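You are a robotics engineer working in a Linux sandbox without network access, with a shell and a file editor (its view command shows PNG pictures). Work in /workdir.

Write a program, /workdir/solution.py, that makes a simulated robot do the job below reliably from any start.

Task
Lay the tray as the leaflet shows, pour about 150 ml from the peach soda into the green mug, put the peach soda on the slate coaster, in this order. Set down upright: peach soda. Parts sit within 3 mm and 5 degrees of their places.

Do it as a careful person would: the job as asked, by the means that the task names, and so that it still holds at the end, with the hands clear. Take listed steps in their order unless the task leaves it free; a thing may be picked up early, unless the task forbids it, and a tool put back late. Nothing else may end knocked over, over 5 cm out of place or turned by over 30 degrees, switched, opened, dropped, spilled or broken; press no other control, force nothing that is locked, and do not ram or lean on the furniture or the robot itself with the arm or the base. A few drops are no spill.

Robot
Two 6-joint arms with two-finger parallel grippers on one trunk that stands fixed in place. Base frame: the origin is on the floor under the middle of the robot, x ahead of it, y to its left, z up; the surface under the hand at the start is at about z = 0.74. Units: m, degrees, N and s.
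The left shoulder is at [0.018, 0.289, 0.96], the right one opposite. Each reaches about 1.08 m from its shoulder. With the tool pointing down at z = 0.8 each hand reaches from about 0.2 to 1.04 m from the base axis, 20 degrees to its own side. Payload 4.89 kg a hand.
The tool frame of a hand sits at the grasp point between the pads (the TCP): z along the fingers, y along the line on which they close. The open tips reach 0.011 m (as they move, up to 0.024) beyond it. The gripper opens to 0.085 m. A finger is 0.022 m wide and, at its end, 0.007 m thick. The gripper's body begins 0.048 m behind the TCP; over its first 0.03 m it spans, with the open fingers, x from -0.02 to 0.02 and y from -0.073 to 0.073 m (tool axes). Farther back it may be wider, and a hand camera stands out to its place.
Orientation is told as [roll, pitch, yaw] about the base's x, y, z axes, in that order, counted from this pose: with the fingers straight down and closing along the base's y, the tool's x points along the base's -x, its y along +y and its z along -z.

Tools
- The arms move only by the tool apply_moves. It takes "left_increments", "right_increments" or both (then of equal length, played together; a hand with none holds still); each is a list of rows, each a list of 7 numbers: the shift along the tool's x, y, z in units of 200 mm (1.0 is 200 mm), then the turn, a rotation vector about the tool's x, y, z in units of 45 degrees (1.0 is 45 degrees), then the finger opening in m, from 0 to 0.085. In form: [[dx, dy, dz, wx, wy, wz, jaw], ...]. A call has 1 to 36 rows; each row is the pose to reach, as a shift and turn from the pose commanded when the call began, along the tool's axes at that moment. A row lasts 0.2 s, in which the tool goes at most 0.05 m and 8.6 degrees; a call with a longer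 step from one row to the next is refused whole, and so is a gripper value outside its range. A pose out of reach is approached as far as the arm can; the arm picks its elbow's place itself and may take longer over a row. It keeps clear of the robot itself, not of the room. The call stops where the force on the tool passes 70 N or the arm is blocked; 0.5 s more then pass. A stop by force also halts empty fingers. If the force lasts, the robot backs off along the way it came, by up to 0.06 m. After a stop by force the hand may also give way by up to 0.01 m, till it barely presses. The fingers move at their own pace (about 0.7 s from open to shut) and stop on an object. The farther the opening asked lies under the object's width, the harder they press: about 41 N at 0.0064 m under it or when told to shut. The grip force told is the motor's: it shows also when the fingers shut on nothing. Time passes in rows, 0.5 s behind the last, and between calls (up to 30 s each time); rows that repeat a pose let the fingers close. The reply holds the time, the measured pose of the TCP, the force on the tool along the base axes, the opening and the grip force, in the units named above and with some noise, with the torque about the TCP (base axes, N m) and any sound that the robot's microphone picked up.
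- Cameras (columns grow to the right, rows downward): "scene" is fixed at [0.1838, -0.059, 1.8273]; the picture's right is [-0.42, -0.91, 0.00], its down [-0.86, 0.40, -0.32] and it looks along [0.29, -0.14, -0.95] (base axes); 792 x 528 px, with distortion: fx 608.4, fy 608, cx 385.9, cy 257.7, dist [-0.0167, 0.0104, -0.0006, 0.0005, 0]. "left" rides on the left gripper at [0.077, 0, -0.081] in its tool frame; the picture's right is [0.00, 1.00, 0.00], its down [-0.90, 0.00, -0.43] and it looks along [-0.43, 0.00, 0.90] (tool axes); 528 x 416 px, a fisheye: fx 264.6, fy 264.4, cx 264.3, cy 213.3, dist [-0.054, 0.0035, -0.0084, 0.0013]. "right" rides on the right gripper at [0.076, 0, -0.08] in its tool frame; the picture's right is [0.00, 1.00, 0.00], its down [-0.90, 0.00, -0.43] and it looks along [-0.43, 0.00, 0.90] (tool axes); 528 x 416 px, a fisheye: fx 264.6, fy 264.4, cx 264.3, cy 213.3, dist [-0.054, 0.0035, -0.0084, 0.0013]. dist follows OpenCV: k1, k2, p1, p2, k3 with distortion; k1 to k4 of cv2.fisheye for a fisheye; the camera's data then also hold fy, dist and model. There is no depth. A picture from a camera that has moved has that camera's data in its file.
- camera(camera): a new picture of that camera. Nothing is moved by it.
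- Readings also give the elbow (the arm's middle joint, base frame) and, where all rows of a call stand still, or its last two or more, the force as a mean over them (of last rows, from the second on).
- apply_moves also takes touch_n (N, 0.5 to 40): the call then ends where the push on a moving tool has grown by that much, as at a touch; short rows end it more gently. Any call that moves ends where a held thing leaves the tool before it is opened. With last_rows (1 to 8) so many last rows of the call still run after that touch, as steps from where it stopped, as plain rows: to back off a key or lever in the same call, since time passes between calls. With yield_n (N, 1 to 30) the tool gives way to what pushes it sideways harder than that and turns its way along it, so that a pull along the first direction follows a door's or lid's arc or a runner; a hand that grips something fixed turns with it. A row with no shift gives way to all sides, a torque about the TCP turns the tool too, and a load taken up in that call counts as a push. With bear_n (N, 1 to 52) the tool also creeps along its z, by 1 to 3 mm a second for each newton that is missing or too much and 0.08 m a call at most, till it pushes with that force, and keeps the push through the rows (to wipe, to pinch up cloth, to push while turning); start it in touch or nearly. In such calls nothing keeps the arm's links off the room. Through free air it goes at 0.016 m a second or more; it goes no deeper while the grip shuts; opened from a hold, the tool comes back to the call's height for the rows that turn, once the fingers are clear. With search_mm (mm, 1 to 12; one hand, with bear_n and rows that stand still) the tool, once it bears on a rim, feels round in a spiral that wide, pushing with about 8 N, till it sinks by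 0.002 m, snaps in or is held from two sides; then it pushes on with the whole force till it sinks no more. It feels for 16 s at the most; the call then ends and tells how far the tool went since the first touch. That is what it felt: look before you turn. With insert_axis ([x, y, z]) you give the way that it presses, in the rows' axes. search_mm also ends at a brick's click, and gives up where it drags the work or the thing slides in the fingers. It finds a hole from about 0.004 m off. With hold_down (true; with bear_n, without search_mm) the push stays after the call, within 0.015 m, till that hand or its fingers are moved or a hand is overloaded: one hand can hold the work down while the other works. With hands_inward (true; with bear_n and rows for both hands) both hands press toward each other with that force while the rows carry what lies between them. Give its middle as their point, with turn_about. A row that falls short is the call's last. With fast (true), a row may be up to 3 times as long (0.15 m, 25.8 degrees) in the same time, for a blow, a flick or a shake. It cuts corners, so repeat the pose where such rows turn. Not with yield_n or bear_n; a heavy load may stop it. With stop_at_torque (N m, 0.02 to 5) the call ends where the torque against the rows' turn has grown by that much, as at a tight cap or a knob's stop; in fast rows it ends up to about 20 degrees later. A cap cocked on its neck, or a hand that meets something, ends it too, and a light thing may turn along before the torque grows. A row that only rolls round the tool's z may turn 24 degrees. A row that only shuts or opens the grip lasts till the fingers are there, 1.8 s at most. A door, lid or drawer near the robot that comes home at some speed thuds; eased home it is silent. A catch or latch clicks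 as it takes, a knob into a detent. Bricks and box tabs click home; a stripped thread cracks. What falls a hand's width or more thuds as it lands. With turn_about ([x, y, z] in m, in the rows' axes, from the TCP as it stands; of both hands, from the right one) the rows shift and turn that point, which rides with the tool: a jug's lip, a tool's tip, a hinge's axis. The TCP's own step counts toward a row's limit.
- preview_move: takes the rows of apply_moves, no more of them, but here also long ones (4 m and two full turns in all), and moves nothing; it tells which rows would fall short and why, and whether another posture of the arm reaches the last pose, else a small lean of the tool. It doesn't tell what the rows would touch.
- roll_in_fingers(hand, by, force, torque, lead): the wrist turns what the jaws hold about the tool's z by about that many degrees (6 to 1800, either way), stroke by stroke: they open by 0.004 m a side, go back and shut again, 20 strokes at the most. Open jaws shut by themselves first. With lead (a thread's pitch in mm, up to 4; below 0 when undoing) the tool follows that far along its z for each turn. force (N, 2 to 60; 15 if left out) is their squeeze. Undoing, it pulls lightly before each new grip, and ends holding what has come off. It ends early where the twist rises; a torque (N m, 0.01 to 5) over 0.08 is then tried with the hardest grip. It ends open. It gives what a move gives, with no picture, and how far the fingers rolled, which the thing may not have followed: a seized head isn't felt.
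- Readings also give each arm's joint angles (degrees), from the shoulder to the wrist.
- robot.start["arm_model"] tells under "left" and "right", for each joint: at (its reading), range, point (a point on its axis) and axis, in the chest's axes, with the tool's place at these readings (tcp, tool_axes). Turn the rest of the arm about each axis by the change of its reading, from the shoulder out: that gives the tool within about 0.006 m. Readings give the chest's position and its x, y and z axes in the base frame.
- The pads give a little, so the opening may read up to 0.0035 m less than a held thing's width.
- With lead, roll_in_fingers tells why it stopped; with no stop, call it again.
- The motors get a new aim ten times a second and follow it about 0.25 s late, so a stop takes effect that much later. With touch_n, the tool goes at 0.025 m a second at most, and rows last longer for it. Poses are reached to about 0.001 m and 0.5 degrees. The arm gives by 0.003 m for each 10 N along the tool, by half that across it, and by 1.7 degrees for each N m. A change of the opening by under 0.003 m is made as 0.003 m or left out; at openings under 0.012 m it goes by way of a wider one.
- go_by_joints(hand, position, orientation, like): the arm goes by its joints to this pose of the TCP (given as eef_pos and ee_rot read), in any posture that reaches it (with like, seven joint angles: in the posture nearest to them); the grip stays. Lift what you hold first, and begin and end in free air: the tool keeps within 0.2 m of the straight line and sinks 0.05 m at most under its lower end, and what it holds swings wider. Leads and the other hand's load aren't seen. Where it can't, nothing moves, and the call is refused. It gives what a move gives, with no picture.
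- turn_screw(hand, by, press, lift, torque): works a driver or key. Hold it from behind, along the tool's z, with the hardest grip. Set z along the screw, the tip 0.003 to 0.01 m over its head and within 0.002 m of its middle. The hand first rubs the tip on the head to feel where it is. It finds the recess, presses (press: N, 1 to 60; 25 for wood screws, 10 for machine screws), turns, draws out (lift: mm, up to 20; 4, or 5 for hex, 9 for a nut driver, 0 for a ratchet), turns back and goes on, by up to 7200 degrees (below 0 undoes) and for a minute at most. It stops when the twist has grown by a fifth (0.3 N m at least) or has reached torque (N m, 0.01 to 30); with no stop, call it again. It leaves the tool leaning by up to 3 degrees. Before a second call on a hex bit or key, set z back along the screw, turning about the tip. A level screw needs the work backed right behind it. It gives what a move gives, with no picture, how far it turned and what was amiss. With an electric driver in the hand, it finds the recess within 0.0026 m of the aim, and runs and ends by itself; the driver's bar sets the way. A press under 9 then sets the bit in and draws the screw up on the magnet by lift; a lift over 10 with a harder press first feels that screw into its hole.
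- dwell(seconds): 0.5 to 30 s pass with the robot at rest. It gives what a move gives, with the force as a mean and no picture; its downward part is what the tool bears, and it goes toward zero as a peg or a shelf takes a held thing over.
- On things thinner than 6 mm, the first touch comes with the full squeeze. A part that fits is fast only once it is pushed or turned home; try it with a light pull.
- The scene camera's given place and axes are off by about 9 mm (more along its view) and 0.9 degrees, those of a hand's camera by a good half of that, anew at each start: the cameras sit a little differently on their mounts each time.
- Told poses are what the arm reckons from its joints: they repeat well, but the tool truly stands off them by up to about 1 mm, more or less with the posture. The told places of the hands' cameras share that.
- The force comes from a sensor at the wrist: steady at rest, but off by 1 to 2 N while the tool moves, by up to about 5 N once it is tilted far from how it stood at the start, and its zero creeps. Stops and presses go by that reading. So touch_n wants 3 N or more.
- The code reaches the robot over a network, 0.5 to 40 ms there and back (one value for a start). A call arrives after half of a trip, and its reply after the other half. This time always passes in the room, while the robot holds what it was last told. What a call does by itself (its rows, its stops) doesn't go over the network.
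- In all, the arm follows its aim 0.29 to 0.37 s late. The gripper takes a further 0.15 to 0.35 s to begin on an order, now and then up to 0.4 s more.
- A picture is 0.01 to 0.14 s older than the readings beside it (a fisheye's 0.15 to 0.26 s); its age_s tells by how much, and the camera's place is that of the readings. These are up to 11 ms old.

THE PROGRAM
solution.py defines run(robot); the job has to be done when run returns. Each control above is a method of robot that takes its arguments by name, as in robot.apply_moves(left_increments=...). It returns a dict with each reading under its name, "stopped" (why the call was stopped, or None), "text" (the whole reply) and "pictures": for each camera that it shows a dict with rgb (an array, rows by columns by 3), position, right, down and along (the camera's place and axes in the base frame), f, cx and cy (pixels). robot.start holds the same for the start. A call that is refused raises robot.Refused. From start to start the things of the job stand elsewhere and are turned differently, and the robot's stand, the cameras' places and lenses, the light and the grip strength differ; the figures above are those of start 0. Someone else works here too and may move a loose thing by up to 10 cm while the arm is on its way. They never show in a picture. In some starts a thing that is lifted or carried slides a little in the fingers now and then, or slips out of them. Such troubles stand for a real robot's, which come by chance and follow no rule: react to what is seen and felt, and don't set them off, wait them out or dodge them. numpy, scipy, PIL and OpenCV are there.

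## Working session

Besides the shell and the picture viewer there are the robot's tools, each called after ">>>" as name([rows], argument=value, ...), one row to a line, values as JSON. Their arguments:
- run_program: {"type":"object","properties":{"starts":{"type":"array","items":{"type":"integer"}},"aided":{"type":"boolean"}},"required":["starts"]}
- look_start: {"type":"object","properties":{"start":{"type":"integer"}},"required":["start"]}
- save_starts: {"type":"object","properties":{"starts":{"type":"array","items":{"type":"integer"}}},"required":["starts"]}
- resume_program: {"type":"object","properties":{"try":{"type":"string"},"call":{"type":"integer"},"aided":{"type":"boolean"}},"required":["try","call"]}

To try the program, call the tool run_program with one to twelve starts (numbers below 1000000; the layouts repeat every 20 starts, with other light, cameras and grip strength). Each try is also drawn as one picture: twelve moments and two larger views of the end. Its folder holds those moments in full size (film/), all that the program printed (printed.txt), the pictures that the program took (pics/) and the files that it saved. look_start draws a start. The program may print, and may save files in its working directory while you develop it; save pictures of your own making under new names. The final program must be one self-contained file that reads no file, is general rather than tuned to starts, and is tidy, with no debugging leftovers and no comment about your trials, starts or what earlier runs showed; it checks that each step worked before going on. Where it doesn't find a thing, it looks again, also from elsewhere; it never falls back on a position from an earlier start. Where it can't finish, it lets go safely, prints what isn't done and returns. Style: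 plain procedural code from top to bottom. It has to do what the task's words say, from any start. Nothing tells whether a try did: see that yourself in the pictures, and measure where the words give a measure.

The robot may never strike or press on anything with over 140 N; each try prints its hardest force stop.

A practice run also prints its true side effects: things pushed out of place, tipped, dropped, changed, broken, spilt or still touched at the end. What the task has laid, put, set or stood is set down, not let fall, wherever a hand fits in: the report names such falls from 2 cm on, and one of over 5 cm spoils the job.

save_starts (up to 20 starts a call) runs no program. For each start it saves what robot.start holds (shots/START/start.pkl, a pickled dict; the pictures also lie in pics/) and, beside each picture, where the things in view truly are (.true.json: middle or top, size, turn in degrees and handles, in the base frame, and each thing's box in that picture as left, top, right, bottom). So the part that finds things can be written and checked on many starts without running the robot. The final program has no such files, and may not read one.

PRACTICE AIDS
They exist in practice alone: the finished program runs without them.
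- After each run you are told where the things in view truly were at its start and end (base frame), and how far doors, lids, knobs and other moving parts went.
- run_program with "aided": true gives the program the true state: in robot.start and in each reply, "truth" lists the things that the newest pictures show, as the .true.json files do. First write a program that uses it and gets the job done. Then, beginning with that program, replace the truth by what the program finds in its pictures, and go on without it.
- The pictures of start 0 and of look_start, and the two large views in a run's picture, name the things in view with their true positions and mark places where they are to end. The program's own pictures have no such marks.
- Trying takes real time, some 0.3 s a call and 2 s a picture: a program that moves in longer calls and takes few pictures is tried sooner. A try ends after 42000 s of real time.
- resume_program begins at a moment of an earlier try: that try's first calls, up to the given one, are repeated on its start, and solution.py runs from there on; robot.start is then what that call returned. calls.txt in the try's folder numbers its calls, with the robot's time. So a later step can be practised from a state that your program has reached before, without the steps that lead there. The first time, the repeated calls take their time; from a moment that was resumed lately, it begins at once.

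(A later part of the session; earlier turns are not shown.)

```bash
cd /workdir/dev; cat p1_base.py p2_cam.py p3_edges.py
```

```text
"""Lay the drinks tray, pour 150 ml of peach soda into the mug and put the bottle on the coaster.

The leaflet asks for: a cork saucer in each recess; the mug on the left saucer with its handle to the
left and the olive pot on the right one; the lime slice on the far side of the mug's rim; the lid on
the pot; straw, stirrer and olive pick in the left, middle and right socket.

A pose of a hand is six numbers: x, y, z of the TCP, then yaw (about the vertical), lean (fingertips
swung forward about the closing line) and tip (about the level line along the yaw), in degrees.
"""
from collections import namedtuple

import cv2
import numpy as np
from scipy.optimize import least_squares
from scipy.spatial.distance import cdist
from scipy.spatial.transform import Rotation

HANDS, SIDE, OTHER = ("left", "right"), {"left": 1.0, "right": -1.0}, {"left": "right", "right": "left"}
ARM_BASE, UPPER_ARM, FOREARM = np.array([0.06, 0.42, 0.96]), 0.425, 0.392
WRIST_ASIDE, WRIST_LINK, HAND_LENGTH = 0.1333, 0.0997, 0.242
X, Y, UP = np.eye(3)
FINGERS_DOWN = np.diag([-1.0, 1.0, -1.0])
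WIDE = 0.085
TABLE = 0.74

# Sizes of the things in m. Heights count from a thing's foot; places on the tray are in its own axes.
TRAY_HALF, TRAY_WALL, TRAY_FLOOR = (0.09, 0.16), 0.024, 0.014
RECESSES, RECESS_FLOOR = {"left saucer": (-0.017, 0.072), "right saucer": (-0.017, -0.072)}, 0.009
SOCKETS = {"straw": (0.061, 0.13), "stirrer": (0.061, 0.0), "pick": (0.061, -0.13)}
SOCKET_TOP, SOCKET_FLOOR, SOCKET_RADIUS = 0.041, 0.015, 0.0077

state = {}


# ---------------------------------------------------------------- geometry

def turn(axis, degrees):
    """Rotation matrix (or matrices) about an axis."""
    return Rotation.from_rotvec(np.multiply.outer(np.radians(degrees), axis)).as_matrix()


def heading(degrees):
    angle = np.radians(degrees)
    return np.stack([np.cos(angle), np.sin(angle), 0 * angle], -1)


def bearing(vector):
    return np.degrees(np.arctan2(vector[..., 1], vector[..., 0]))


def wrap(degrees, period=360.0):
    return (degrees + period / 2) % period - period / 2


def norm(vector):
    return np.linalg.norm(vector, axis=-1)


def unit(vector):
    return vector / (norm(vector)[..., None] + 1e-12)


def pose_at(point, yaw=0.0, lean=0.0, tip=0.0):
    return np.array([*point, yaw, lean, tip], float)


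def shifted(pose, shift):
    return pose + np.r_[shift, 0.0, 0.0, 0.0]


def tool_axes(pose):
    return turn(UP, pose[..., 3]) @ turn(X, pose[..., 5]) @ turn(Y, -pose[..., 4]) @ FINGERS_DOWN


def fingertip(opening):
    """How far the fingertips reach beyond the TCP at an opening."""
    return float(np.interp(opening, [0.0, 0.02, 0.04, 0.06, 0.075, 0.085],
                           [0.024, 0.024, 0.0225, 0.019, 0.0148, 0.011]))


def pose_of(point, axes):
    yaw, tip, pitch = Rotation.from_matrix(axes @ FINGERS_DOWN).as_euler("ZXY", degrees=True)
    return pose_at(point, yaw, -pitch, tip)


def combined(outer, inner):
    """A place is a point and axes. This is the place that inner, given in outer's axes, has in the room."""
    return outer[0] + outer[1] @ inner[0], outer[1] @ inner[1]


def relative(outer, place):
    return (place[0] - outer[0]) @ outer[1], outer[1].T @ place[1]


def tilt_of(place):
    return np.degrees(np.arccos(np.clip(place[1][2, 2], -1, 1)))


def is_lying(place):
    return tilt_of(place) > 45


def arm_base(hand):
    return ARM_BASE * [1, SIDE[hand], 1]


def arm_heading(hand, wrist):
    """The direction in which the arm points when its wrist is at a place."""
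    out = (wrist - arm_base(hand))[..., :2]
    return bearing(out) + SIDE[hand] * np.degrees(np.arcsin(np.minimum(WRIST_ASIDE / norm(out), 1)))


# ---------------------------------------------------------------- moving

def reading(hand, name):
    return np.array(state["reply"][f"{hand}_{name}"], float)


def measured(hand):
    angles = reading(hand, "ee_rot")
    return reading(hand, "eef_pos"), Rotation.from_euler("xyz", angles, degrees=True).as_matrix() @ FINGERS_DOWN


def current_pose(hand):
    point, axes = measured(hand)
    pose, facing = pose_of(point, axes), arm_heading(hand, point - HAND_LENGTH * axes[:, 2])
    pose[3] = facing + wrap(pose[3] - facing)
    return pose


def sample_path(corners, step, swing, eased=False):
    """Poses along straight legs, no farther apart than step (m) and swing (degrees)."""
    poses = []
    for a, b in zip(corners[:-1], corners[1:]):
        rows = max(norm(b[:3] - a[:3]) / step, norm(b[3:] - a[3:]) / swing)
        if rows < 1e-6:
            continue
        count = int(np.ceil(rows * np.pi / 2 + 1 if eased else rows))
        part = np.arange(1, count + 1) / count
        poses.extend(a + np.outer((1 - np.cos(np.pi * part)) / 2 if eased else part, b - a))
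    return np.array(poses or [corners[-1]])


def move(hand, corners, step=0.04, swing=7.5, rest=0, eased=False, **options):
    """Go through the poses in straight legs. Returns why the move was stopped, or None."""
    poses = sample_path([current_pose(hand), *corners], step, swing, eased)
    goals = list(zip(poses[:, :3], tool_axes(poses)))
    goals += goals[-1:] * rest
    while goals:
        start, rows, last = measured(hand), [], np.zeros(6)
        while goals and len(rows) < 36:
            point, axes = relative(start, goals[0])
            aim = np.r_[point, Rotation.from_matrix(axes).as_rotvec(degrees=True)]
            if rows and norm(aim[3:]) > 150:
                break
            excess = max(norm(aim[:3] - last[:3]) / 0.049, norm(aim[3:] - last[3:]) / 8.5, 1.0)
            last = last + (aim - last) / excess
            rows.append([*map(float, last[:3] / 0.2), *map(float, last[3:] / 45), state["jaw"][hand]])
            if excess == 1.0 or len(rows) == 36:
                goals.pop(0)
        state["reply"] = state["robot"].apply_moves(**{f"{hand}_increments": rows}, **options)
        if state["reply"]["stopped"]:
            return state["reply"]["stopped"]
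    return None


def go(hand, corners, **options):
    """A move that has to arrive."""
    stopped = move(hand, corners, **options)
    if stopped or norm(measured(hand)[0] - corners[-1][:3]) > 0.008:
        raise RuntimeError(f"the {hand} hand did not get where it was sent ({stopped or 'out of reach'})")


def wait(seconds):
    state["reply"] = state["robot"].dwell(seconds=seconds)


def set_jaw(hand, opening):
    state["jaw"][hand] = float(np.clip(opening, 0.0, WIDE))
    rows = [[0.0] * 6 + [state["jaw"][hand]]] * 2
    state["reply"] = state["robot"].apply_moves(**{f"{hand}_increments": rows})
    return float(reading(hand, "opening"))


# ---------------------------------------------------------------- cameras

def make_view(hand, picture):
    """A hand camera's picture, white-balanced on the table, with the data to map it into the room."""
    u, _, vt = np.linalg.svd(np.array([picture["right"], picture["down"], picture["along"]], float).T)
    image = cv2.GaussianBlur(np.asarray(picture["rgb"], np.float32), (0, 0), 0.7)
    pixels = image[20:300:2, 60:-60:2].reshape(-1, 3)
    light = pixels.mean(1)
    plain = (light > 0.6 * np.percentile(light, 90)) & (np.ptp(pixels, axis=1) < 0.4 * light)
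    white = np.median(pixels[plain], 0) if plain.sum() > 300 else np.full(3, np.percentile(light, 90), np.float32)
    return {"hand": hand, "image": image / white, "told": (np.array(picture["position"], float), u @ vt),
            "focal": np.array([picture["f"], picture["fy"]]), "centre": np.array([picture["cx"], picture["cy"]]),
            "dist": np.array(picture["dist"], float), "tool": measured(hand),
            "opening": float(reading(hand, "opening")), "masks": {}}


def take_view(hand):
    reply = state["robot"].camera(camera=hand)
    return make_view(hand, reply["pictures"][hand])


def camera_pose(view, mount=None):
    """Place and axes of the camera, corrected by how it sits on its mount."""
    mount = state["mount"][view["hand"]] if mount is None else mount
    place, axes = view["told"]
    return place + axes @ mount[:3], axes @ Rotation.from_rotvec(mount[3:]).as_matrix()


def lens(view, angle):
    k, square = view["dist"], angle * angle
    return 1 + square * (k[0] + square * (k[1] + square * (k[2] + square * k[3])))


def project(view, points, mount=None):
    eye, axes = camera_pose(view, mount)
    local = (points - eye) @ axes
    angle = np.minimum(np.arctan2(norm(local[..., :2]), local[..., 2]), 1.5)
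    return view["centre"] + view["focal"] * unit(local[..., :2]) * (angle * lens(view, angle))[..., None]


def sample(image, pixels, how=cv2.INTER_LINEAR):
    """Values of an image at a two-dimensional array of pixel places."""
    return cv2.remap(image, pixels.astype(np.float32), None, how)


def open_mask(view):
    """1 where the picture shows the room, 0 on the gripper and outside the lens's circle."""
    if "open" not in view["masks"]:
        mask = np.zeros(view["image"].shape[:2], np.uint8)
        cv2.circle(mask, tuple(int(v) for v in view["centre"]), int(view["focal"][0]), 1, -1)
        half, (point, axes) = view["opening"] / 2, view["tool"]
        tip = fingertip(view["opening"])
        finger = [(0.011, half, tip), (0.011, half + 0.008, tip), (0.011, half, tip - 0.04),
                  (0.011, half + 0.02, tip - 0.04)]
        linkage = [(0.02, half + 0.002, tip - 0.037), (0.015, half + 0.032, tip - 0.045),
                   (0.02, 0.0, -0.085), (0.02, 0.07, -0.085)]
        palm = [(0.02, 0.0, -0.05), (0.02, 0.03, -0.05), (0.038, 0.0, -0.075), (0.038, 0.04, -0.075)]
        for part in (finger, linkage, palm):
            for side in (-1, 1):
                corners = np.array([(sign * x, side * y, z) for x, y, z in part for sign in (-1, 1)])
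                hull = cv2.convexHull(project(view, point + corners @ axes.T).astype(np.int32))
                cv2.fillConvexPoly(mask, hull, 0)
        mask[[0, -1]] = 0
        view["masks"]["open"] = cv2.erode(mask, np.ones((9, 9), np.uint8)).astype(np.float32)
    return view["masks"]["open"]


# ---------------------------------------------------------------- fitting outlines to edges
# An outline is an array of edge points in a thing's own axes. Each point holds its place, its tangent,
# its outward direction and a mix of red, green and blue that is higher inside the edge than outside
# (ANY stands for any change of colour).

WARM, LIGHT, ANY = np.array([1.0, 0.0, -1.0]), np.full(3, 1 / 3), np.zeros(3)
RED, GREEN, PEEL = np.array([1.0, -1.2, 0.0]), np.array([-0.8, 1.3, -0.5]), np.array([-0.7, 1.0, -0.5])


def edge_points(place, tangent, outward, mix):
    return np.stack(np.broadcast_arrays(place, tangent, outward, mix), 1)


def circle_edge(centre, radius, mix, count=48):
    outward = heading(np.arange(count) * 360 / count)
    return edge_points(centre + radius * outward, np.cross(UP, outward), outward, mix)


def rim_edge(eye, radius, height, mix, count=48):
    """The top edge of a flat cylinder, where it stands out against what lies below."""
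    edge = circle_edge(height * UP, radius, mix, count)
    return edge[edge[:, 2] @ eye < radius]


def box_edge(eye, half, height, mix):
    """The top edges of a flat box, where they stand out against what lies below."""
    sides = []
    for outward, away, length in ((X, *half), (-X, *half), (Y, *half[::-1]), (-Y, *half[::-1])):
        if eye @ outward < away:
            tangent = np.cross(UP, outward)
            along = np.outer(np.linspace(0.005 - length, length - 0.005, int(length * 200)), tangent)
            sides.append(edge_points(outward * away + along + height * UP, tangent, outward, mix))
    return np.concatenate(sides)


def shaft_edge(eye, radius, low, high, mix, count=12):
    """The two flanks of an upright cylinder."""
    spread = np.degrees(np.arccos(min(radius / norm(eye[:2]), 1.0)))
    levels = np.outer(np.linspace(low, high, count), UP)
    return np.concatenate([edge_points(levels + radius * outward, UP, outward, mix)
                           for outward in heading(bearing(eye) + np.array([-spread, spread]))])


def tray_outline(eye):
    rings = [circle_edge(np.r_[socket, SOCKET_TOP], SOCKET_RADIUS, -WARM, 16) for socket in SOCKETS.values()]
    return np.concatenate([box_edge(eye, np.subtract(TRAY_HALF, 0.0002), TRAY_WALL, WARM), *rings])


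def pads_outline(eye):
    """The edges of the wide open pads, in the tool's axes."""
    steps, tip, parts = np.linspace(0, 1, 12)[:, None], fingertip(WIDE), []
    for side in (-Y, Y):
        face = side * WIDE / 2 + tip * UP
        parts += [edge_points(face - 0.011 * X - (0.004 + 0.026 * steps) * UP, UP, -side, -LIGHT),
                  edge_points(face - 0.001 * UP + (0.014 * steps - 0.008) * X, X, -side, -LIGHT),
                  edge_points(face - 0.001 * UP + 0.0084 * X + (0.002 + 0.003 * steps) * side, Y, UP, -LIGHT)]
    return np.concatenate(parts)


def match_edges(view, outline, place, reach, mount=None):
    """Search across an outline for the picture's edges, up to reach pixels away.

    Returns the outline's points that met an edge, those edges' pixels and normals, and how many
    points were in view.
    """
    point, axes = place
    edge = outline((camera_pose(view, mount)[0] - point) @ axes)
    spots, tangents, outwards = point + edge[:, 0] @ axes.T, edge[:, 1] @ axes.T, edge[:, 2] @ axes.T
    pixels = project(view, spots, mount)
    normals = unit(project(view, spots + 1e-4 * tangents, mount) - pixels)[:, ::-1] * [1, -1]
    normals *= np.sign(((project(view, spots + 1e-4 * outwards, mount) - pixels) * normals).sum(1))[:, None]
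    steps = np.arange(-reach - 1.5, reach + 1.6, 0.5)
    colours = sample(view["image"], pixels[:, None] + steps[:, None] * normals[:, None], cv2.INTER_CUBIC)
    change, mix = colours[:, :-4] - colours[:, 4:], edge[:, None, 3]
    drop = np.where(norm(mix) > 0, (change * mix).sum(2), 0.7 * norm(change))
    before, here, after, steps = drop[:, :-2], drop[:, 1:-1], drop[:, 2:], steps[3:-3]
    peaks = np.where((here >= before) & (here > after), here, 0.0)
    best = np.arange(len(edge)), np.argmax(peaks * (1 - 0.5 * (steps / reach) ** 2), 1)
    curve = np.minimum(before[best] - 2 * here[best] + after[best], -1e-6)
    offsets = steps[best[1]] + 0.25 * (before[best] - after[best]) / curve
    in_view = sample(open_mask(view), pixels[None])[0] > 0.9
    met = in_view & (peaks[best] > 0.045)
    return edge[met, 0], (pixels + offsets[:, None] * normals)[met], normals[met], int(in_view.sum())


def edge_errors(view, match, place, mount=None):
    points, pixels, normals, _ = match
    return ((project(view, place[0] + points @ place[1].T, mount) - pixels) * normals).sum(1)


def nudged(place, change, pivot=None):
    """A place (point, axes) after a shift and a small turn about pivot."""
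    pivot = place[0] if pivot is None else pivot
    spin = Rotation.from_rotvec(change[3:]).as_matrix()
    return pivot + spin @ (place[0] - pivot) + change[:3], spin @ place[1]


ON_TABLE = np.diag([0.02, 0.02, 0.0, 0.0, 0.0, 0.3])


def fit_outline(outline, place, views, freedom=ON_TABLE, reaches=(8, 4, 2.5), pivot=None):
    """Move a thing's place till its outline lies on the edges in the views.

    The columns of freedom are the likely changes of place (shift, turn). Returns the place and the
    share of the outline in view that lies on an edge.
    """
    freedom = freedom[:, norm(freedom.T) > 0]
    amounts = np.zeros(freedom.shape[1])

    def errors(trial):
        there = nudged(place, freedom @ trial, pivot)
        return np.concatenate([edge_errors(view, match, there) for view, match in zip(views, matches)])

    def misfit(trial):
        gaps = errors(trial)
        return np.r_[gaps / (1 + (4 * gaps / reach) ** 2) ** 0.35, trial]

    for reach in reaches:
        matches = [match_edges(view, outline, nudged(place, freedom @ amounts, pivot), reach) for view in views]
        amounts = least_squares(misfit, amounts, max_nfev=25).x
    in_view = sum(match[3] for match in matches)
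    return nudged(place, freedom @ amounts, pivot), np.sum(np.abs(errors(amounts)) < 0.9) / max(in_view, 12)


def search_outline(outline, place, views, freedom, reaches=(8, 4, 2.5), pivot=None):
    """Fit an outline from guesses ever farther from a place, till one fits well. Returns the best."""
    best = fit_outline(outline, place, views, freedom, reaches, pivot)
    for change in np.concatenate([size * freedom.T[norm(freedom.T) > 0.002] for size in (1, -1, 2, -2)]):
        if best[1] < 0.68:
            trial = fit_outline(outline, nudged(place, change, pivot), views, freedom, reaches, pivot)
            best = trial if trial[1] > best[1] + 0.05 else best
    return best


def calibrate(hand, views, tray):
    """Find how a hand's camera sits on its mount from views of the tray and the pads. Returns the tray and the fit."""
    values = np.r_[state["mount"][hand], 0.0, 0.0, 0.0]
    likely = np.array([0.01, 0.01, 0.02, 0.015, 0.015, 0.015, 0.03, 0.03, 0.1])
    trays = [(view, tray_outline, None) for view in views]
    pads = [(dict(view, masks={"open": np.ones_like(open_mask(view))}), pads_outline, view["tool"]) for view in views]

    def tray_at(trial):
        return nudged(tray, np.r_[trial[6:8], 0.0, 0.0, 0.0, trial[8]])

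    def errors(trial):
        return np.concatenate([edge_errors(view, match, place or tray_at(trial), trial[:6])
                               for (view, _, place), match in zip(targets, matches)])

    for reach, targets in ((20, trays), (10, trays), (7, trays + pads), (4, trays + pads), (2.5, trays + pads)):
        matches = [match_edges(view, outline, place or tray_at(values), reach, values[:6])
                   for view, outline, place in targets]
        values = least_squares(lambda trial: np.r_[errors(trial), 0.3 * trial / likely], values,
                               loss="cauchy", f_scale=reach / 6, x_scale=likely, max_nfev=30).x
    state["mount"][hand] = values[:6]
    for view in views:
        view["masks"].pop("open")
    return fit_outline(tray_outline, tray_at(values), views, reaches=(2.5,))
```

```bash
cd /workdir/dev; cat p4_find.py p6_look.py
```

```text
# ---------------------------------------------------------------- what the things look like

# Hue (degrees), saturation and brightness (the table's is 1), each from and to.
COLOURS = {"wood": (29.5, 42, 0.36, 0.72, 0.3, 1.5), "cork": (14, 29.5, 0.38, 0.72, 0.2, 1.2),
           "orange": (16, 34, 0.72, 1, 0.6, 3), "red": (-15, 13, 0.45, 1, 0.3, 3),
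           "blue": (205, 240, 0.25, 1, 0.08, 1.2), "green": (112, 150, 0.2, 1, 0.2, 1.3),
           "lime": (65, 110, 0.28, 1, 0.45, 1.6), "teal": (148, 200, 0.08, 0.45, 0.4, 1.4),
           "dark": (-60, 300, 0, 0.3, 0.12, 0.5), "steel": (-60, 300, 0, 0.36, 0.1, 0.7)}

CORK, WOOD = np.array([1.8, -3.0, 1.2]), np.array([1.1, 0.0, -0.6])
STICK_LENGTH, STICK_RADIUS = {"straw": 0.160, "stirrer": 0.141, "pick": 0.093}, 0.004
STICK_HEADS = {"stirrer": ((0.009, 0.129), (0.009, 0.136), (0.005, 0.141)),
               "pick": ((0.0075, 0.077), (0.0075, 0.090), (0.004, 0.093))}
BLOCK_HALF, BLOCK_HEIGHT, BLOCK_HOLES, BLOCK_FLOOR = (0.025, 0.07), 0.036, (-0.05, 0.0, 0.05), 0.006
MUG_HEIGHT, MUG_RIM, POT_HEIGHT, SAUCER_FLOOR, LID_PLUG, LID_HEIGHT = 0.088, 0.035, 0.05, 0.004, 0.008, 0.032
LIME_RADIUS, DISH_HEIGHT, COASTER_HEIGHT = 0.024, 0.04, 0.008
BOTTLE_RADIUS, BOTTLE_HEIGHT, BOTTLE_MOUTH = 0.032, 0.214, 0.012


def ring(radius, height, count=12):
    return radius * heading(np.arange(count) * 360 / count) + height * UP


def patch(xs, ys, height):
    return np.array([(x, y, height) for x in xs for y in ys], float)


def frame(half_x, half_y, height):
    across = (-0.8, -0.4, 0.0, 0.4, 0.8)
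    return np.r_[patch((-half_x, half_x), half_y * np.array(across), height),
                 patch(half_x * np.array(across), (-half_y, half_y), height)]


def on_leaflet(spots):
    """Points on the leaning leaflet from (to the left, up the sheet), counted from under its plan view."""
    return np.array([((up - 0.065) / 2, left, 0.004 + 0.866 * up) for left, up in spots])


def lime_arc(side, angles):
    angles = np.radians(angles)
    return np.stack([LIME_RADIUS * np.sin(angles), side + 0 * angles, LIME_RADIUS * np.cos(angles)], -1)


def lying_looks(colour, name):
    """Probes for a stick of one colour that lies along x, with its middle at the origin."""
    along = STICK_LENGTH[name] * np.array([0, -0.47, 0.47, -0.35, 0.35, -0.24, 0.24, -0.12, 0.12])
    shaft, beside = patch(along, [0], 0.005), patch(along, (-0.013, 0.013), 0.005)
    return range(0, 360, 5), (colour, 1.2, shaft), (colour, -1.2, beside)


# For each kind of thing: the turns to try, then probes as (colour, weight, points in its own axes).
# A thing's origin is the middle of its foot; the lime's is its centre.
LOOKS = {
    "tray": (range(-45, 46, 15),
             ("wood", 1, patch((0, -0.08, -0.04, 0.04, 0.08), (0, -0.15, -0.1, -0.05, 0.05, 0.1, 0.15), 0.02)),
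             ("wood", -1, frame(0.105, 0.175, 0.015))),
    "leaflet": (range(-36, 37, 4),
                ("wood", 0.5, on_leaflet([(a, b) for a in (0, -0.04, 0.04) for b in (0.065, 0.044, 0.084)])),
                ("wood", 0.5, on_leaflet([(0.105, 0.055), (0.07, 0.05), (0.28, 0.18), (0.3, 0.19), (0.33, 0.195),
                                          (0.295, 0.064), (0.315, 0.064)])),
                ("wood", -1, on_leaflet([(a, b) for a in (-0.03, 0, 0.03, 0.08, 0.11) for b in (0.025, 0.1)]))),
    "saucer": ((0,), ("cork", 1, np.r_[ring(0, 0.01, 1), ring(0.018, 0.012, 6), ring(0.034, 0.016)]),
               ("cork", -1, ring(0.048, 0.012))),
    "pot": ((0,), ("blue", 1, ring(0.028, POT_HEIGHT, 16)), ("blue", -1, ring(0.04, POT_HEIGHT))),
    "lid": ((0,), ("wood", 1, np.r_[ring(0, 0.03, 1), ring(0.015, 0.013, 6), ring(0.026, 0.013)]),
            ("wood", -2, ring(0.04, 0.011))),
    "mug": ((0,), ("green", 0.7, np.r_[ring(0, MUG_HEIGHT, 1), ring(0.015, MUG_HEIGHT, 6), ring(0.029, MUG_HEIGHT)]),
            ("green", 0.3, ring(0.012, 0.045, 6)), ("green", -0.7, ring(0.046, MUG_HEIGHT)),
            ("green", -1.5, ring(0.09, 0.05))),
    "lime": (range(-90, 90, 15), ("lime", 1, lime_arc(0.0, [0, -15, 15, -30, 30, -45, 45, -60, 60]) * 0.93),
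             ("lime", -0.5, np.r_[lime_arc(-0.008, [-40, 0, 40]), lime_arc(0.008, [-40, 0, 40])]),
             ("lime", -0.5, ring(0.033, 0.0))),
    "block": (range(-90, 90, 12), ("wood", 1, patch((0, -0.019, 0.019), (0, -0.064, -0.03, 0.03, 0.064), BLOCK_HEIGHT)),
              ("wood", -1, frame(0.036, 0.081, 0.03)), ("wood", -1, frame(0.06, 0.1, 0.02))),
    "coaster": (range(-45, 45, 15), ("dark", 1, np.r_[ring(0, 0.008, 1), frame(0.048, 0.048, COASTER_HEIGHT)]),
                ("dark", -2, frame(0.066, 0.066, 0.005))),
    "bottle": ((0,), ("teal", 0.8, np.r_[ring(0, 0.165, 1), ring(0.018, 0.162, 8), ring(0.007, 0.182, 4)]),
               ("teal", 0.3, ring(0.015, 0.03, 6)), ("teal", -1, ring(0.048, 0.165)), ("green", -1, ring(0.0, 0.1, 1))),
    "straw": lying_looks("steel", "straw"),
    "stirrer": (*lying_looks("orange", "stirrer"), ("orange", 0.3, ring(0.006, 0.005, 6) + 0.062 * X)),
    "pick": (range(0, 360, 6), ("red", 0.6, ring(0.004, 0.005, 4)), ("red", -1, ring(0.016, 0.005, 6)),
             ("wood", 0.4, patch(np.linspace(-0.078, -0.02, 5), [0], 0.005)),
             ("wood", -0.4, patch(np.linspace(-0.078, -0.02, 5), (-0.01, 0.01), 0.005))),
}


def saucer_outline(eye):
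    inner = circle_edge(0.016 * UP, 0.0356, -LIGHT)
    return np.r_[rim_edge(eye, 0.039, 0.016, CORK), inner[inner[:, 2] @ eye > 0.02]]


def pot_outline(eye):
    inner = circle_edge(POT_HEIGHT * UP, 0.0273, -LIGHT)
    return np.r_[rim_edge(eye, 0.0309, POT_HEIGHT, -WARM - LIGHT), inner[inner[:, 2] @ eye > 0.02]]


def lid_outline(eye):
    under = circle_edge(0.009 * UP, 0.0308, WOOD, 72)
    return np.r_[rim_edge(eye, 0.0308, 0.0133, ANY, 72), under[under[:, 2] @ eye > 0.0308]]


def mug_outline(eye):
    across = unit(np.cross(X, eye - [0.05, 0.0, 0.073]))
    bar = patch(np.linspace(0.042, 0.058, 8), (0,), 0.073)
    handle = [edge_points(bar + side * 0.0045 * across, X, side * across, GREEN) for side in (-1, 1)]
    return np.concatenate([circle_edge(MUG_HEIGHT * UP, 0.037, -LIGHT, 40),
                           circle_edge(MUG_HEIGHT * UP, 0.0338, LIGHT, 40), *handle])


def lime_outline(eye):
    facing = np.degrees(np.arctan2(eye[0], eye[2]))
    spread = np.degrees(np.arccos(LIME_RADIUS / max(np.hypot(eye[0], eye[2]), LIME_RADIUS)))
    parts = []
    for side in (-1, 1):
        arc = lime_arc(side * 0.0035, facing + spread * np.linspace(-0.75, 0.75, 16))
        end = lime_arc(np.linspace(-0.002, 0.002, 4), np.full(4, facing + side * spread))
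        parts += [edge_points(arc, np.cross(Y, unit(arc)), side * Y, PEEL),
                  edge_points(end, Y, unit(end * [1, 0, 1]), PEEL)]
    return np.concatenate(parts)


def head_edge(eye, profile, mix):
    """Silhouette of a stick's head, given as rings of (radius, height), without the side of its shaft."""
    points = np.concatenate([ring(radius, height, 32) for radius, height in profile])
    sight = unit(points.mean(0) - eye)
    across = unit(np.cross(sight, UP))
    angles = np.radians(np.linspace(-100, 100, 16))[:, None]
    outward = np.sin(angles) * across + np.cos(angles) * np.cross(across, sight)
    return edge_points(points[np.argmax(outward @ unit(points - eye).T, 1)], np.cross(sight, outward), outward, mix)


def end_edge(eye, height, outward):
    """The edge that the straw's end shows against what lies behind it."""
    toward = np.sign((eye - height * UP) @ -outward) * heading(bearing(eye) + np.linspace(-30, 30, 4))
    return edge_points(height * UP + STICK_RADIUS * toward, np.cross(UP, toward), outward, ANY)


def straw_outline(eye):
    length = STICK_LENGTH["straw"]
    if eye[2] - length > 0.8 * norm(eye[:2]):
        return circle_edge(length * UP, 0.0031, -0.4 * LIGHT, 16)
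    return np.r_[shaft_edge(eye, STICK_RADIUS, 0.005, length - 0.005, ANY, 20),
                 end_edge(eye, 0, -UP), end_edge(eye, length, UP)]


def stirrer_outline(eye):
    return np.r_[head_edge(eye, STICK_HEADS["stirrer"], RED), shaft_edge(eye, STICK_RADIUS, 0.035, 0.1, RED)]


def pick_outline(eye):
    head = np.r_[head_edge(eye, STICK_HEADS["pick"], RED), shaft_edge(eye, 0.0075, 0.079, 0.088, RED, 3)]
    if eye[2] - STICK_LENGTH["pick"] > 0.8 * norm(eye[:2]):
        return head
    return np.r_[head, shaft_edge(eye, STICK_RADIUS, 0.003, 0.065, ANY, 14)]


def near_edge(eye, radius, height, outward, mix, spread=50):
    """The part of a ring round an upright cylinder that faces the eye."""
    around = heading(bearing(eye) + np.linspace(-spread, spread, 14))
    return edge_points(radius * around + height * UP, np.cross(UP, around), outward, mix)


def held_bottle_outline(eye):
    """The bottle's lower half, squeezed by the jaws, as the camera of the holding hand sees it."""
    return np.r_[shaft_edge(eye, 0.0288, 0.035, 0.065, ANY, 7), near_edge(eye, 0.024, 0.0022, -UP, 2 * GREEN, 35),
                 near_edge(eye, BOTTLE_RADIUS, 0.0811, UP, -RED, 35),
                 near_edge(eye, BOTTLE_RADIUS, 0.0959, UP, RED, 35)]


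def bottle_outline(eye):
    """The bands of the label and the ring on the neck. From steeply above, the narrow bands don't show."""
    if eye[2] < 0.11 and norm(eye[:2]) < 0.125:
        return held_bottle_outline(eye)
    parts = [near_edge(eye, BOTTLE_RADIUS, 0.0963, UP, -LIGHT), near_edge(eye, BOTTLE_RADIUS, 0.138, UP, LIGHT)]
    if norm(eye[:2]) > 0.7 * (eye[2] - 0.11):
        parts += [shaft_edge(eye, BOTTLE_RADIUS, 0.084, 0.094, RED, 4),
                  shaft_edge(eye, BOTTLE_RADIUS, 0.1, 0.134, WARM, 6),
                  near_edge(eye, BOTTLE_RADIUS, 0.0816, UP, -RED), near_edge(eye, BOTTLE_RADIUS, 0.1433, UP, RED)]
    if eye[2] > BOTTLE_HEIGHT + 0.05:
        collar = circle_edge(0.197 * UP, 0.016, LIGHT, 32)
        parts.append(collar[collar[:, 2] @ heading(bearing(eye)) > -0.3])
    return np.concatenate(parts)


def block_outline(eye):
    return box_edge(eye, BLOCK_HALF, BLOCK_HEIGHT, WARM)


def coaster_outline(eye):
    return box_edge(eye, (0.055, 0.055), COASTER_HEIGHT, -LIGHT)


OUTLINES = {"tray": tray_outline, "saucer": saucer_outline, "pot": pot_outline, "lid": lid_outline,
            "mug": mug_outline, "lime": lime_outline, "block": block_outline, "coaster": coaster_outline,
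            "straw": straw_outline, "stirrer": stirrer_outline, "pick": pick_outline, "bottle": bottle_outline}


# ---------------------------------------------------------------- finding things

def thin_mask(view):
    """Where a picture shows a narrow stripe that is darker or less warm than what lies on both its sides."""
    layers = np.dstack([view["image"][..., 2], view["image"] @ (1.5 * WARM)])
    return cv2.morphologyEx(layers, cv2.MORPH_BLACKHAT, np.ones((13, 13), np.uint8)).max(2) > 0.2


def colour_mask(view, colour):
    if colour not in view["masks"]:
        hsv = cv2.cvtColor(view["image"], cv2.COLOR_RGB2HSV)
        hsv[..., 0] = wrap(hsv[..., 0] - 120) + 120
        low, high = np.reshape(COLOURS[colour], (3, 2)).T
        inside = ((hsv >= low) & (hsv <= high)).all(2) & (colour != "steel" or thin_mask(view))
        view["masks"][colour] = cv2.GaussianBlur(inside.astype(np.float32), (0, 0), 1.0)
    return view["masks"][colour]


def colour_share(views, colour, points):
    """For each row of points: how many of those in view have the colour. Steep, near views count most."""
    hits, seen, most = 0.0, 0.0, 0.0
    for view in views:
        pixels = project(view, points)
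        sight = camera_pose(view)[0] - points[:, 0]
        weight = np.abs(sight[:, 2]) / norm(sight) ** 4
        visible = sample(open_mask(view), pixels)
        hits = hits + weight * (visible * sample(colour_mask(view, colour), pixels)).mean(1)
        seen = seen + weight * visible.mean(1)
        most = np.maximum(most, weight)
    return hits / np.maximum(seen, np.maximum(most * 0.4 / len(views), 2.0))


def likeness(kind, views, guesses, level):
    """How well the views show a thing at each guess of (x, y, turn)."""
    origins = np.c_[guesses[:, :2], np.full(len(guesses), level)]
    axes = turn(UP, guesses[:, 2]).transpose(0, 2, 1)
    return sum(weight * colour_share(views, colour, origins[:, None] + points @ axes)
               for colour, weight, points in LOOKS[kind][1:])


def grid(*values):
    return np.stack(np.meshgrid(*values, indexing="ij"), -1).reshape(-1, len(values)).astype(float)


def likely_places(kind, views, level, middle, span, count=4):
    """The places within span of middle whose colours best suit a thing, as (likeness, place), best first."""
    turns, (colour, _, points) = LOOKS[kind][:2]
    step = 0.016 if kind == "tray" else 0.005 if kind in ("lime", *STICK_LENGTH) else 0.008
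    spots = grid(*(np.arange(m - s, m + s + 1e-6, step) for m, s in zip(middle, np.broadcast_to(span, 2))), [level])
    cue = points if len(turns) == 1 else points[:1]
    share = np.concatenate([colour_share(views, colour, part[:, None] + cue[::4])
                            for part in np.array_split(spots, len(spots) // 20000 + 1)])
    spots = spots[np.argsort(-share)[:min(np.sum(share > 0.25), 1500)]]
    guesses = np.array([(x, y, angle) for x, y, _ in spots for angle in turns])
    scores = np.concatenate([[], *(likeness(kind, views, guesses[k:k + 20000], level)
                                   for k in range(0, len(guesses), 20000))])
    found = []
    while len(found) < count and np.any(scores > 0.15):
        guess = guesses[np.argmax(scores)]
        scores[norm(guesses[:, :2] - guess[:2]) < 0.05] = 0.0
        for size in (1.0, 0.35):
            shifts = size * step * np.linspace(-1, 1, 5)
            spins = size * turns.step * np.linspace(-0.6, 0.6, 5) if len(turns) > 1 else [0]
            near = guess + grid(shifts, shifts, spins)
            fine = likeness(kind, views, near, level)
            guess = near[fine > fine.max() - 0.01].mean(0)
        found.append((float(fine.max()), (np.r_[guess[:2], level], turn(UP, guess[2]))))
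    return sorted(found, key=lambda entry: -entry[0])


def with_handle(place, views):
    """The mug's place, turned so that its x points along the handle."""
    angles = np.arange(0, 360, 2.0)
    axes = turn(UP, angles).transpose(0, 2, 1)
    bar = np.array([(0.045, 0, 0.073), (0.053, 0, 0.073), (0.061, 0, 0.07), (0.066, 0, 0.06), (0.066, 0, 0.045)])
    beside = np.r_[bar + 0.011 * Y, bar - 0.011 * Y]
    score = colour_share(views, "green", place[0] + bar @ axes)
    score -= 0.7 * colour_share(views, "green", place[0] + beside @ axes)
    score = sum(np.roll(score, shift) for shift in range(-2, 3)) / 5
    return (place[0], turn(UP, angles[np.argmax(score)])), score.max()


def clearest(views, point, count):
    """The views that show a point from closest by."""
    def distance(view):
        shown = sample(open_mask(view), project(view, point + ring(0.03, 0.03))[None]).mean()
        return norm(camera_pose(view)[0] - point) + (1 - shown)
    return sorted(views, key=distance)[:count]


def find(kind, views, level, middle, span):
    """All places near middle where the views show a thing of this kind, the surest first."""
    found = []
    for score, place in likely_places(kind, views, level, middle, span):
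        share, near = 1.0, clearest(views, place[0], 2)
        if kind == "bottle":
            place, share = fit_outline(bottle_outline, place, views, reaches=(14, 7, 4, 2.5))
        elif kind in OUTLINES:
            place, share = fit_outline(OUTLINES[kind], place, near, reaches=(20, 8, 4, 2.5)[kind != "tray":])
        if kind == "mug":
            place, handle = with_handle(place, views)
            place, share = fit_outline(mug_outline, place, near, reaches=(4, 2.5))
            share *= handle > 0.15
        if min(score, share) > 0.35 and score + share > 1.15:
            found.append((score + share, place))
    return [place for _, place in sorted(found, key=lambda entry: -entry[0])]


# ---------------------------------------------------------------- keeping track of the things

WHOLE_TABLE = (0.68, 0.0), (0.42, 0.75)
LOOKOUTS = [(hand, x, y * SIDE[hand]) for x, y in ((0.5, 0.42), (0.55, 0.12), (0.78, 0.42), (0.75, 0.14))
            for hand in HANDS]
ROUND = ("saucer", "mug", "pot", "lid", "bottle")


def is_free(name, place):
    """Whether a thing can stand at a place, given where the others are."""
    for other, there in state["things"].items():
        x, y, z = relative(there, place)[0]
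        if other == "leaflet":
            taken = x > -0.04 and -0.07 < y < 0.37
        elif other == "tray":
            taken = z < RECESS_FLOOR / 2 and abs(x) < TRAY_HALF[0] and abs(y) < TRAY_HALF[1]
        else:
            taken = kind_of(other) in ROUND and np.hypot(x, y) < 0.04 and abs(z) < 0.003
        if taken and other != name:
            return False
    return True


def note_sticks(views):
    """Tell by their heads' colours which stick stands in which hole of the block."""
    holes = [combined(state["things"]["block"], (np.array([0, y, BLOCK_FLOOR]), np.eye(3))) for y in BLOCK_HOLES]
    for name, colour in (("stirrer", "orange"), ("pick", "red"), ("straw", "dark")):
        if name not in state["taken"]:
            heads = np.array([point + ring(0.003, STICK_LENGTH[name] - 0.006, 4) for point, _ in holes])
            state["things"][name] = holes.pop(int(np.argmax(colour_share(views, colour, heads))))


def note(name, place, views):
    """Remember a thing's place, and the places of what goes with it."""
    things = state["things"]
    if name == "tray":
        for part in state["laid"]:
            things[part] = combined(place, relative(things["tray"], things[part]))
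    things[name] = place
    if name == "block":
        note_sticks(views)
    if name == "lime" and name not in state["taken"]:
        things["dish"] = np.r_[place[0][:2], TABLE], np.eye(3)


def spot(name, views, middle, span, level=None):
    """Search the views for a thing. Returns whether it was found."""
    level = TABLE + DISH_HEIGHT * (name == "lime") if level is None else level
    places = [place for place in find(kind_of(name), views, level, middle, span) if is_free(name, place)]
    if places:
        note(name, places[0], views)
    return bool(places)


def refined(name, place, views):
    """A thing's place fitted to the views, and how well it fits. A standing stick may lean in its hole."""
    outline = OUTLINES[kind_of(name)]
    if name in STICK_LENGTH and not is_lying(place):
        return search_outline(outline, place, views, np.diag([0.0005, 0.0005, 0, 0.03, 0.03, 0]))
    rise = np.diag([0, 0, 0.0005 * (name in ("bottle", "tray")), 0, 0, 0])
    return fit_outline(outline, place, views, ON_TABLE / 5 + rise)


def still_there(name, views, least=0.55):
    """Refine a thing's place. Returns False where the views don't show it about there."""
    place, share = refined(name, state["things"][name], views)
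    if share > least:
        note(name, place, views)
    return share > least


def look_around(what, found, views):
    """Add views from elsewhere till found(views) is true."""
    for hand, x, y in LOOKOUTS:
        if views and found(views):
            return
        if hand not in state["load"]:
            views.append(look_down(hand, (x, y), 1.08))
    if not found(views):
        raise RuntimeError(f"the {what} was not found")


def spot_tray_roughly(views):
    for score, place in likely_places("tray", views, TABLE, *WHOLE_TABLE, count=1):
        if score > 0.55:
            state["things"]["tray"] = place
            return True
    return False


def calibrate_on_tray(hand, views):
    """Look at the tray from several sides and find the hand camera's true place from that."""
    side = SIDE[hand]
    for level in (1.0, 1.04):
        x, y, _ = state["things"]["tray"][0]
        for out, yaw in ((0.08, -100), (0.03, 0), (0.08, 80)):
            views.append(look_from(hand, pose_at([x - 0.04, y + side * out, level + 0.02 * (yaw != 0)], side * yaw)))
        for some in (views, views[-3:]):
            state["mount"][hand] = np.zeros(6)
            spot_tray_roughly(some[-3:])
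            tray, share = calibrate(hand, some, state["things"]["tray"])
            if share > 0.75:
                state["things"]["tray"] = tray
                return
    raise RuntimeError(f"the {hand} camera could not be calibrated on the tray")


def survey():
    """Calibrate both hand cameras and find every thing of the job."""
    things = state["things"]
    look_around("tray", spot_tray_roughly, [make_view(hand, state["reply"]["pictures"][hand]) for hand in HANDS])
    x, y, _ = things["tray"][0]
    own = {hand: [look_from(hand, pose_at([x - 0.08, y + 0.36 * SIDE[hand], 1.08]))] for hand in HANDS}
    calibrate_on_tray("left", own["left"])
    park("left")
    calibrate_on_tray("right", own["right"])
    views = own["left"] + own["right"]
    behind_tray = things["tray"][0][:2] + [0.27, -0.15], (0.17, 0.3)
    look_around("leaflet", lambda seen: spot("leaflet", seen, *behind_tray), views)
    for name in ("bottle", "block", "mug", "left saucer", "right saucer", "pot", "lid", "lime", "coaster"):
        look_around(name, lambda seen: spot(name, seen, *WHOLE_TABLE), views)
    things["right saucer"], things["left saucer"] = sorted([things[name] for name in RECESSES], key=lambda p: p[0][1])


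def find_again(hand, name, views):
    """Search for a thing that has been moved: first near by, then all over the table."""
    name = "block" if name in STICK_LENGTH else name
    point = state["things"][name][0]
    if spot(name, views, point[:2], 0.13):
        return
    if hand not in state["load"] and spot(name, [look_down(hand, point)], point[:2], 0.2):
        return
    look_around(name, lambda seen: spot(name, seen[-2:], *WHOLE_TABLE), [])
```

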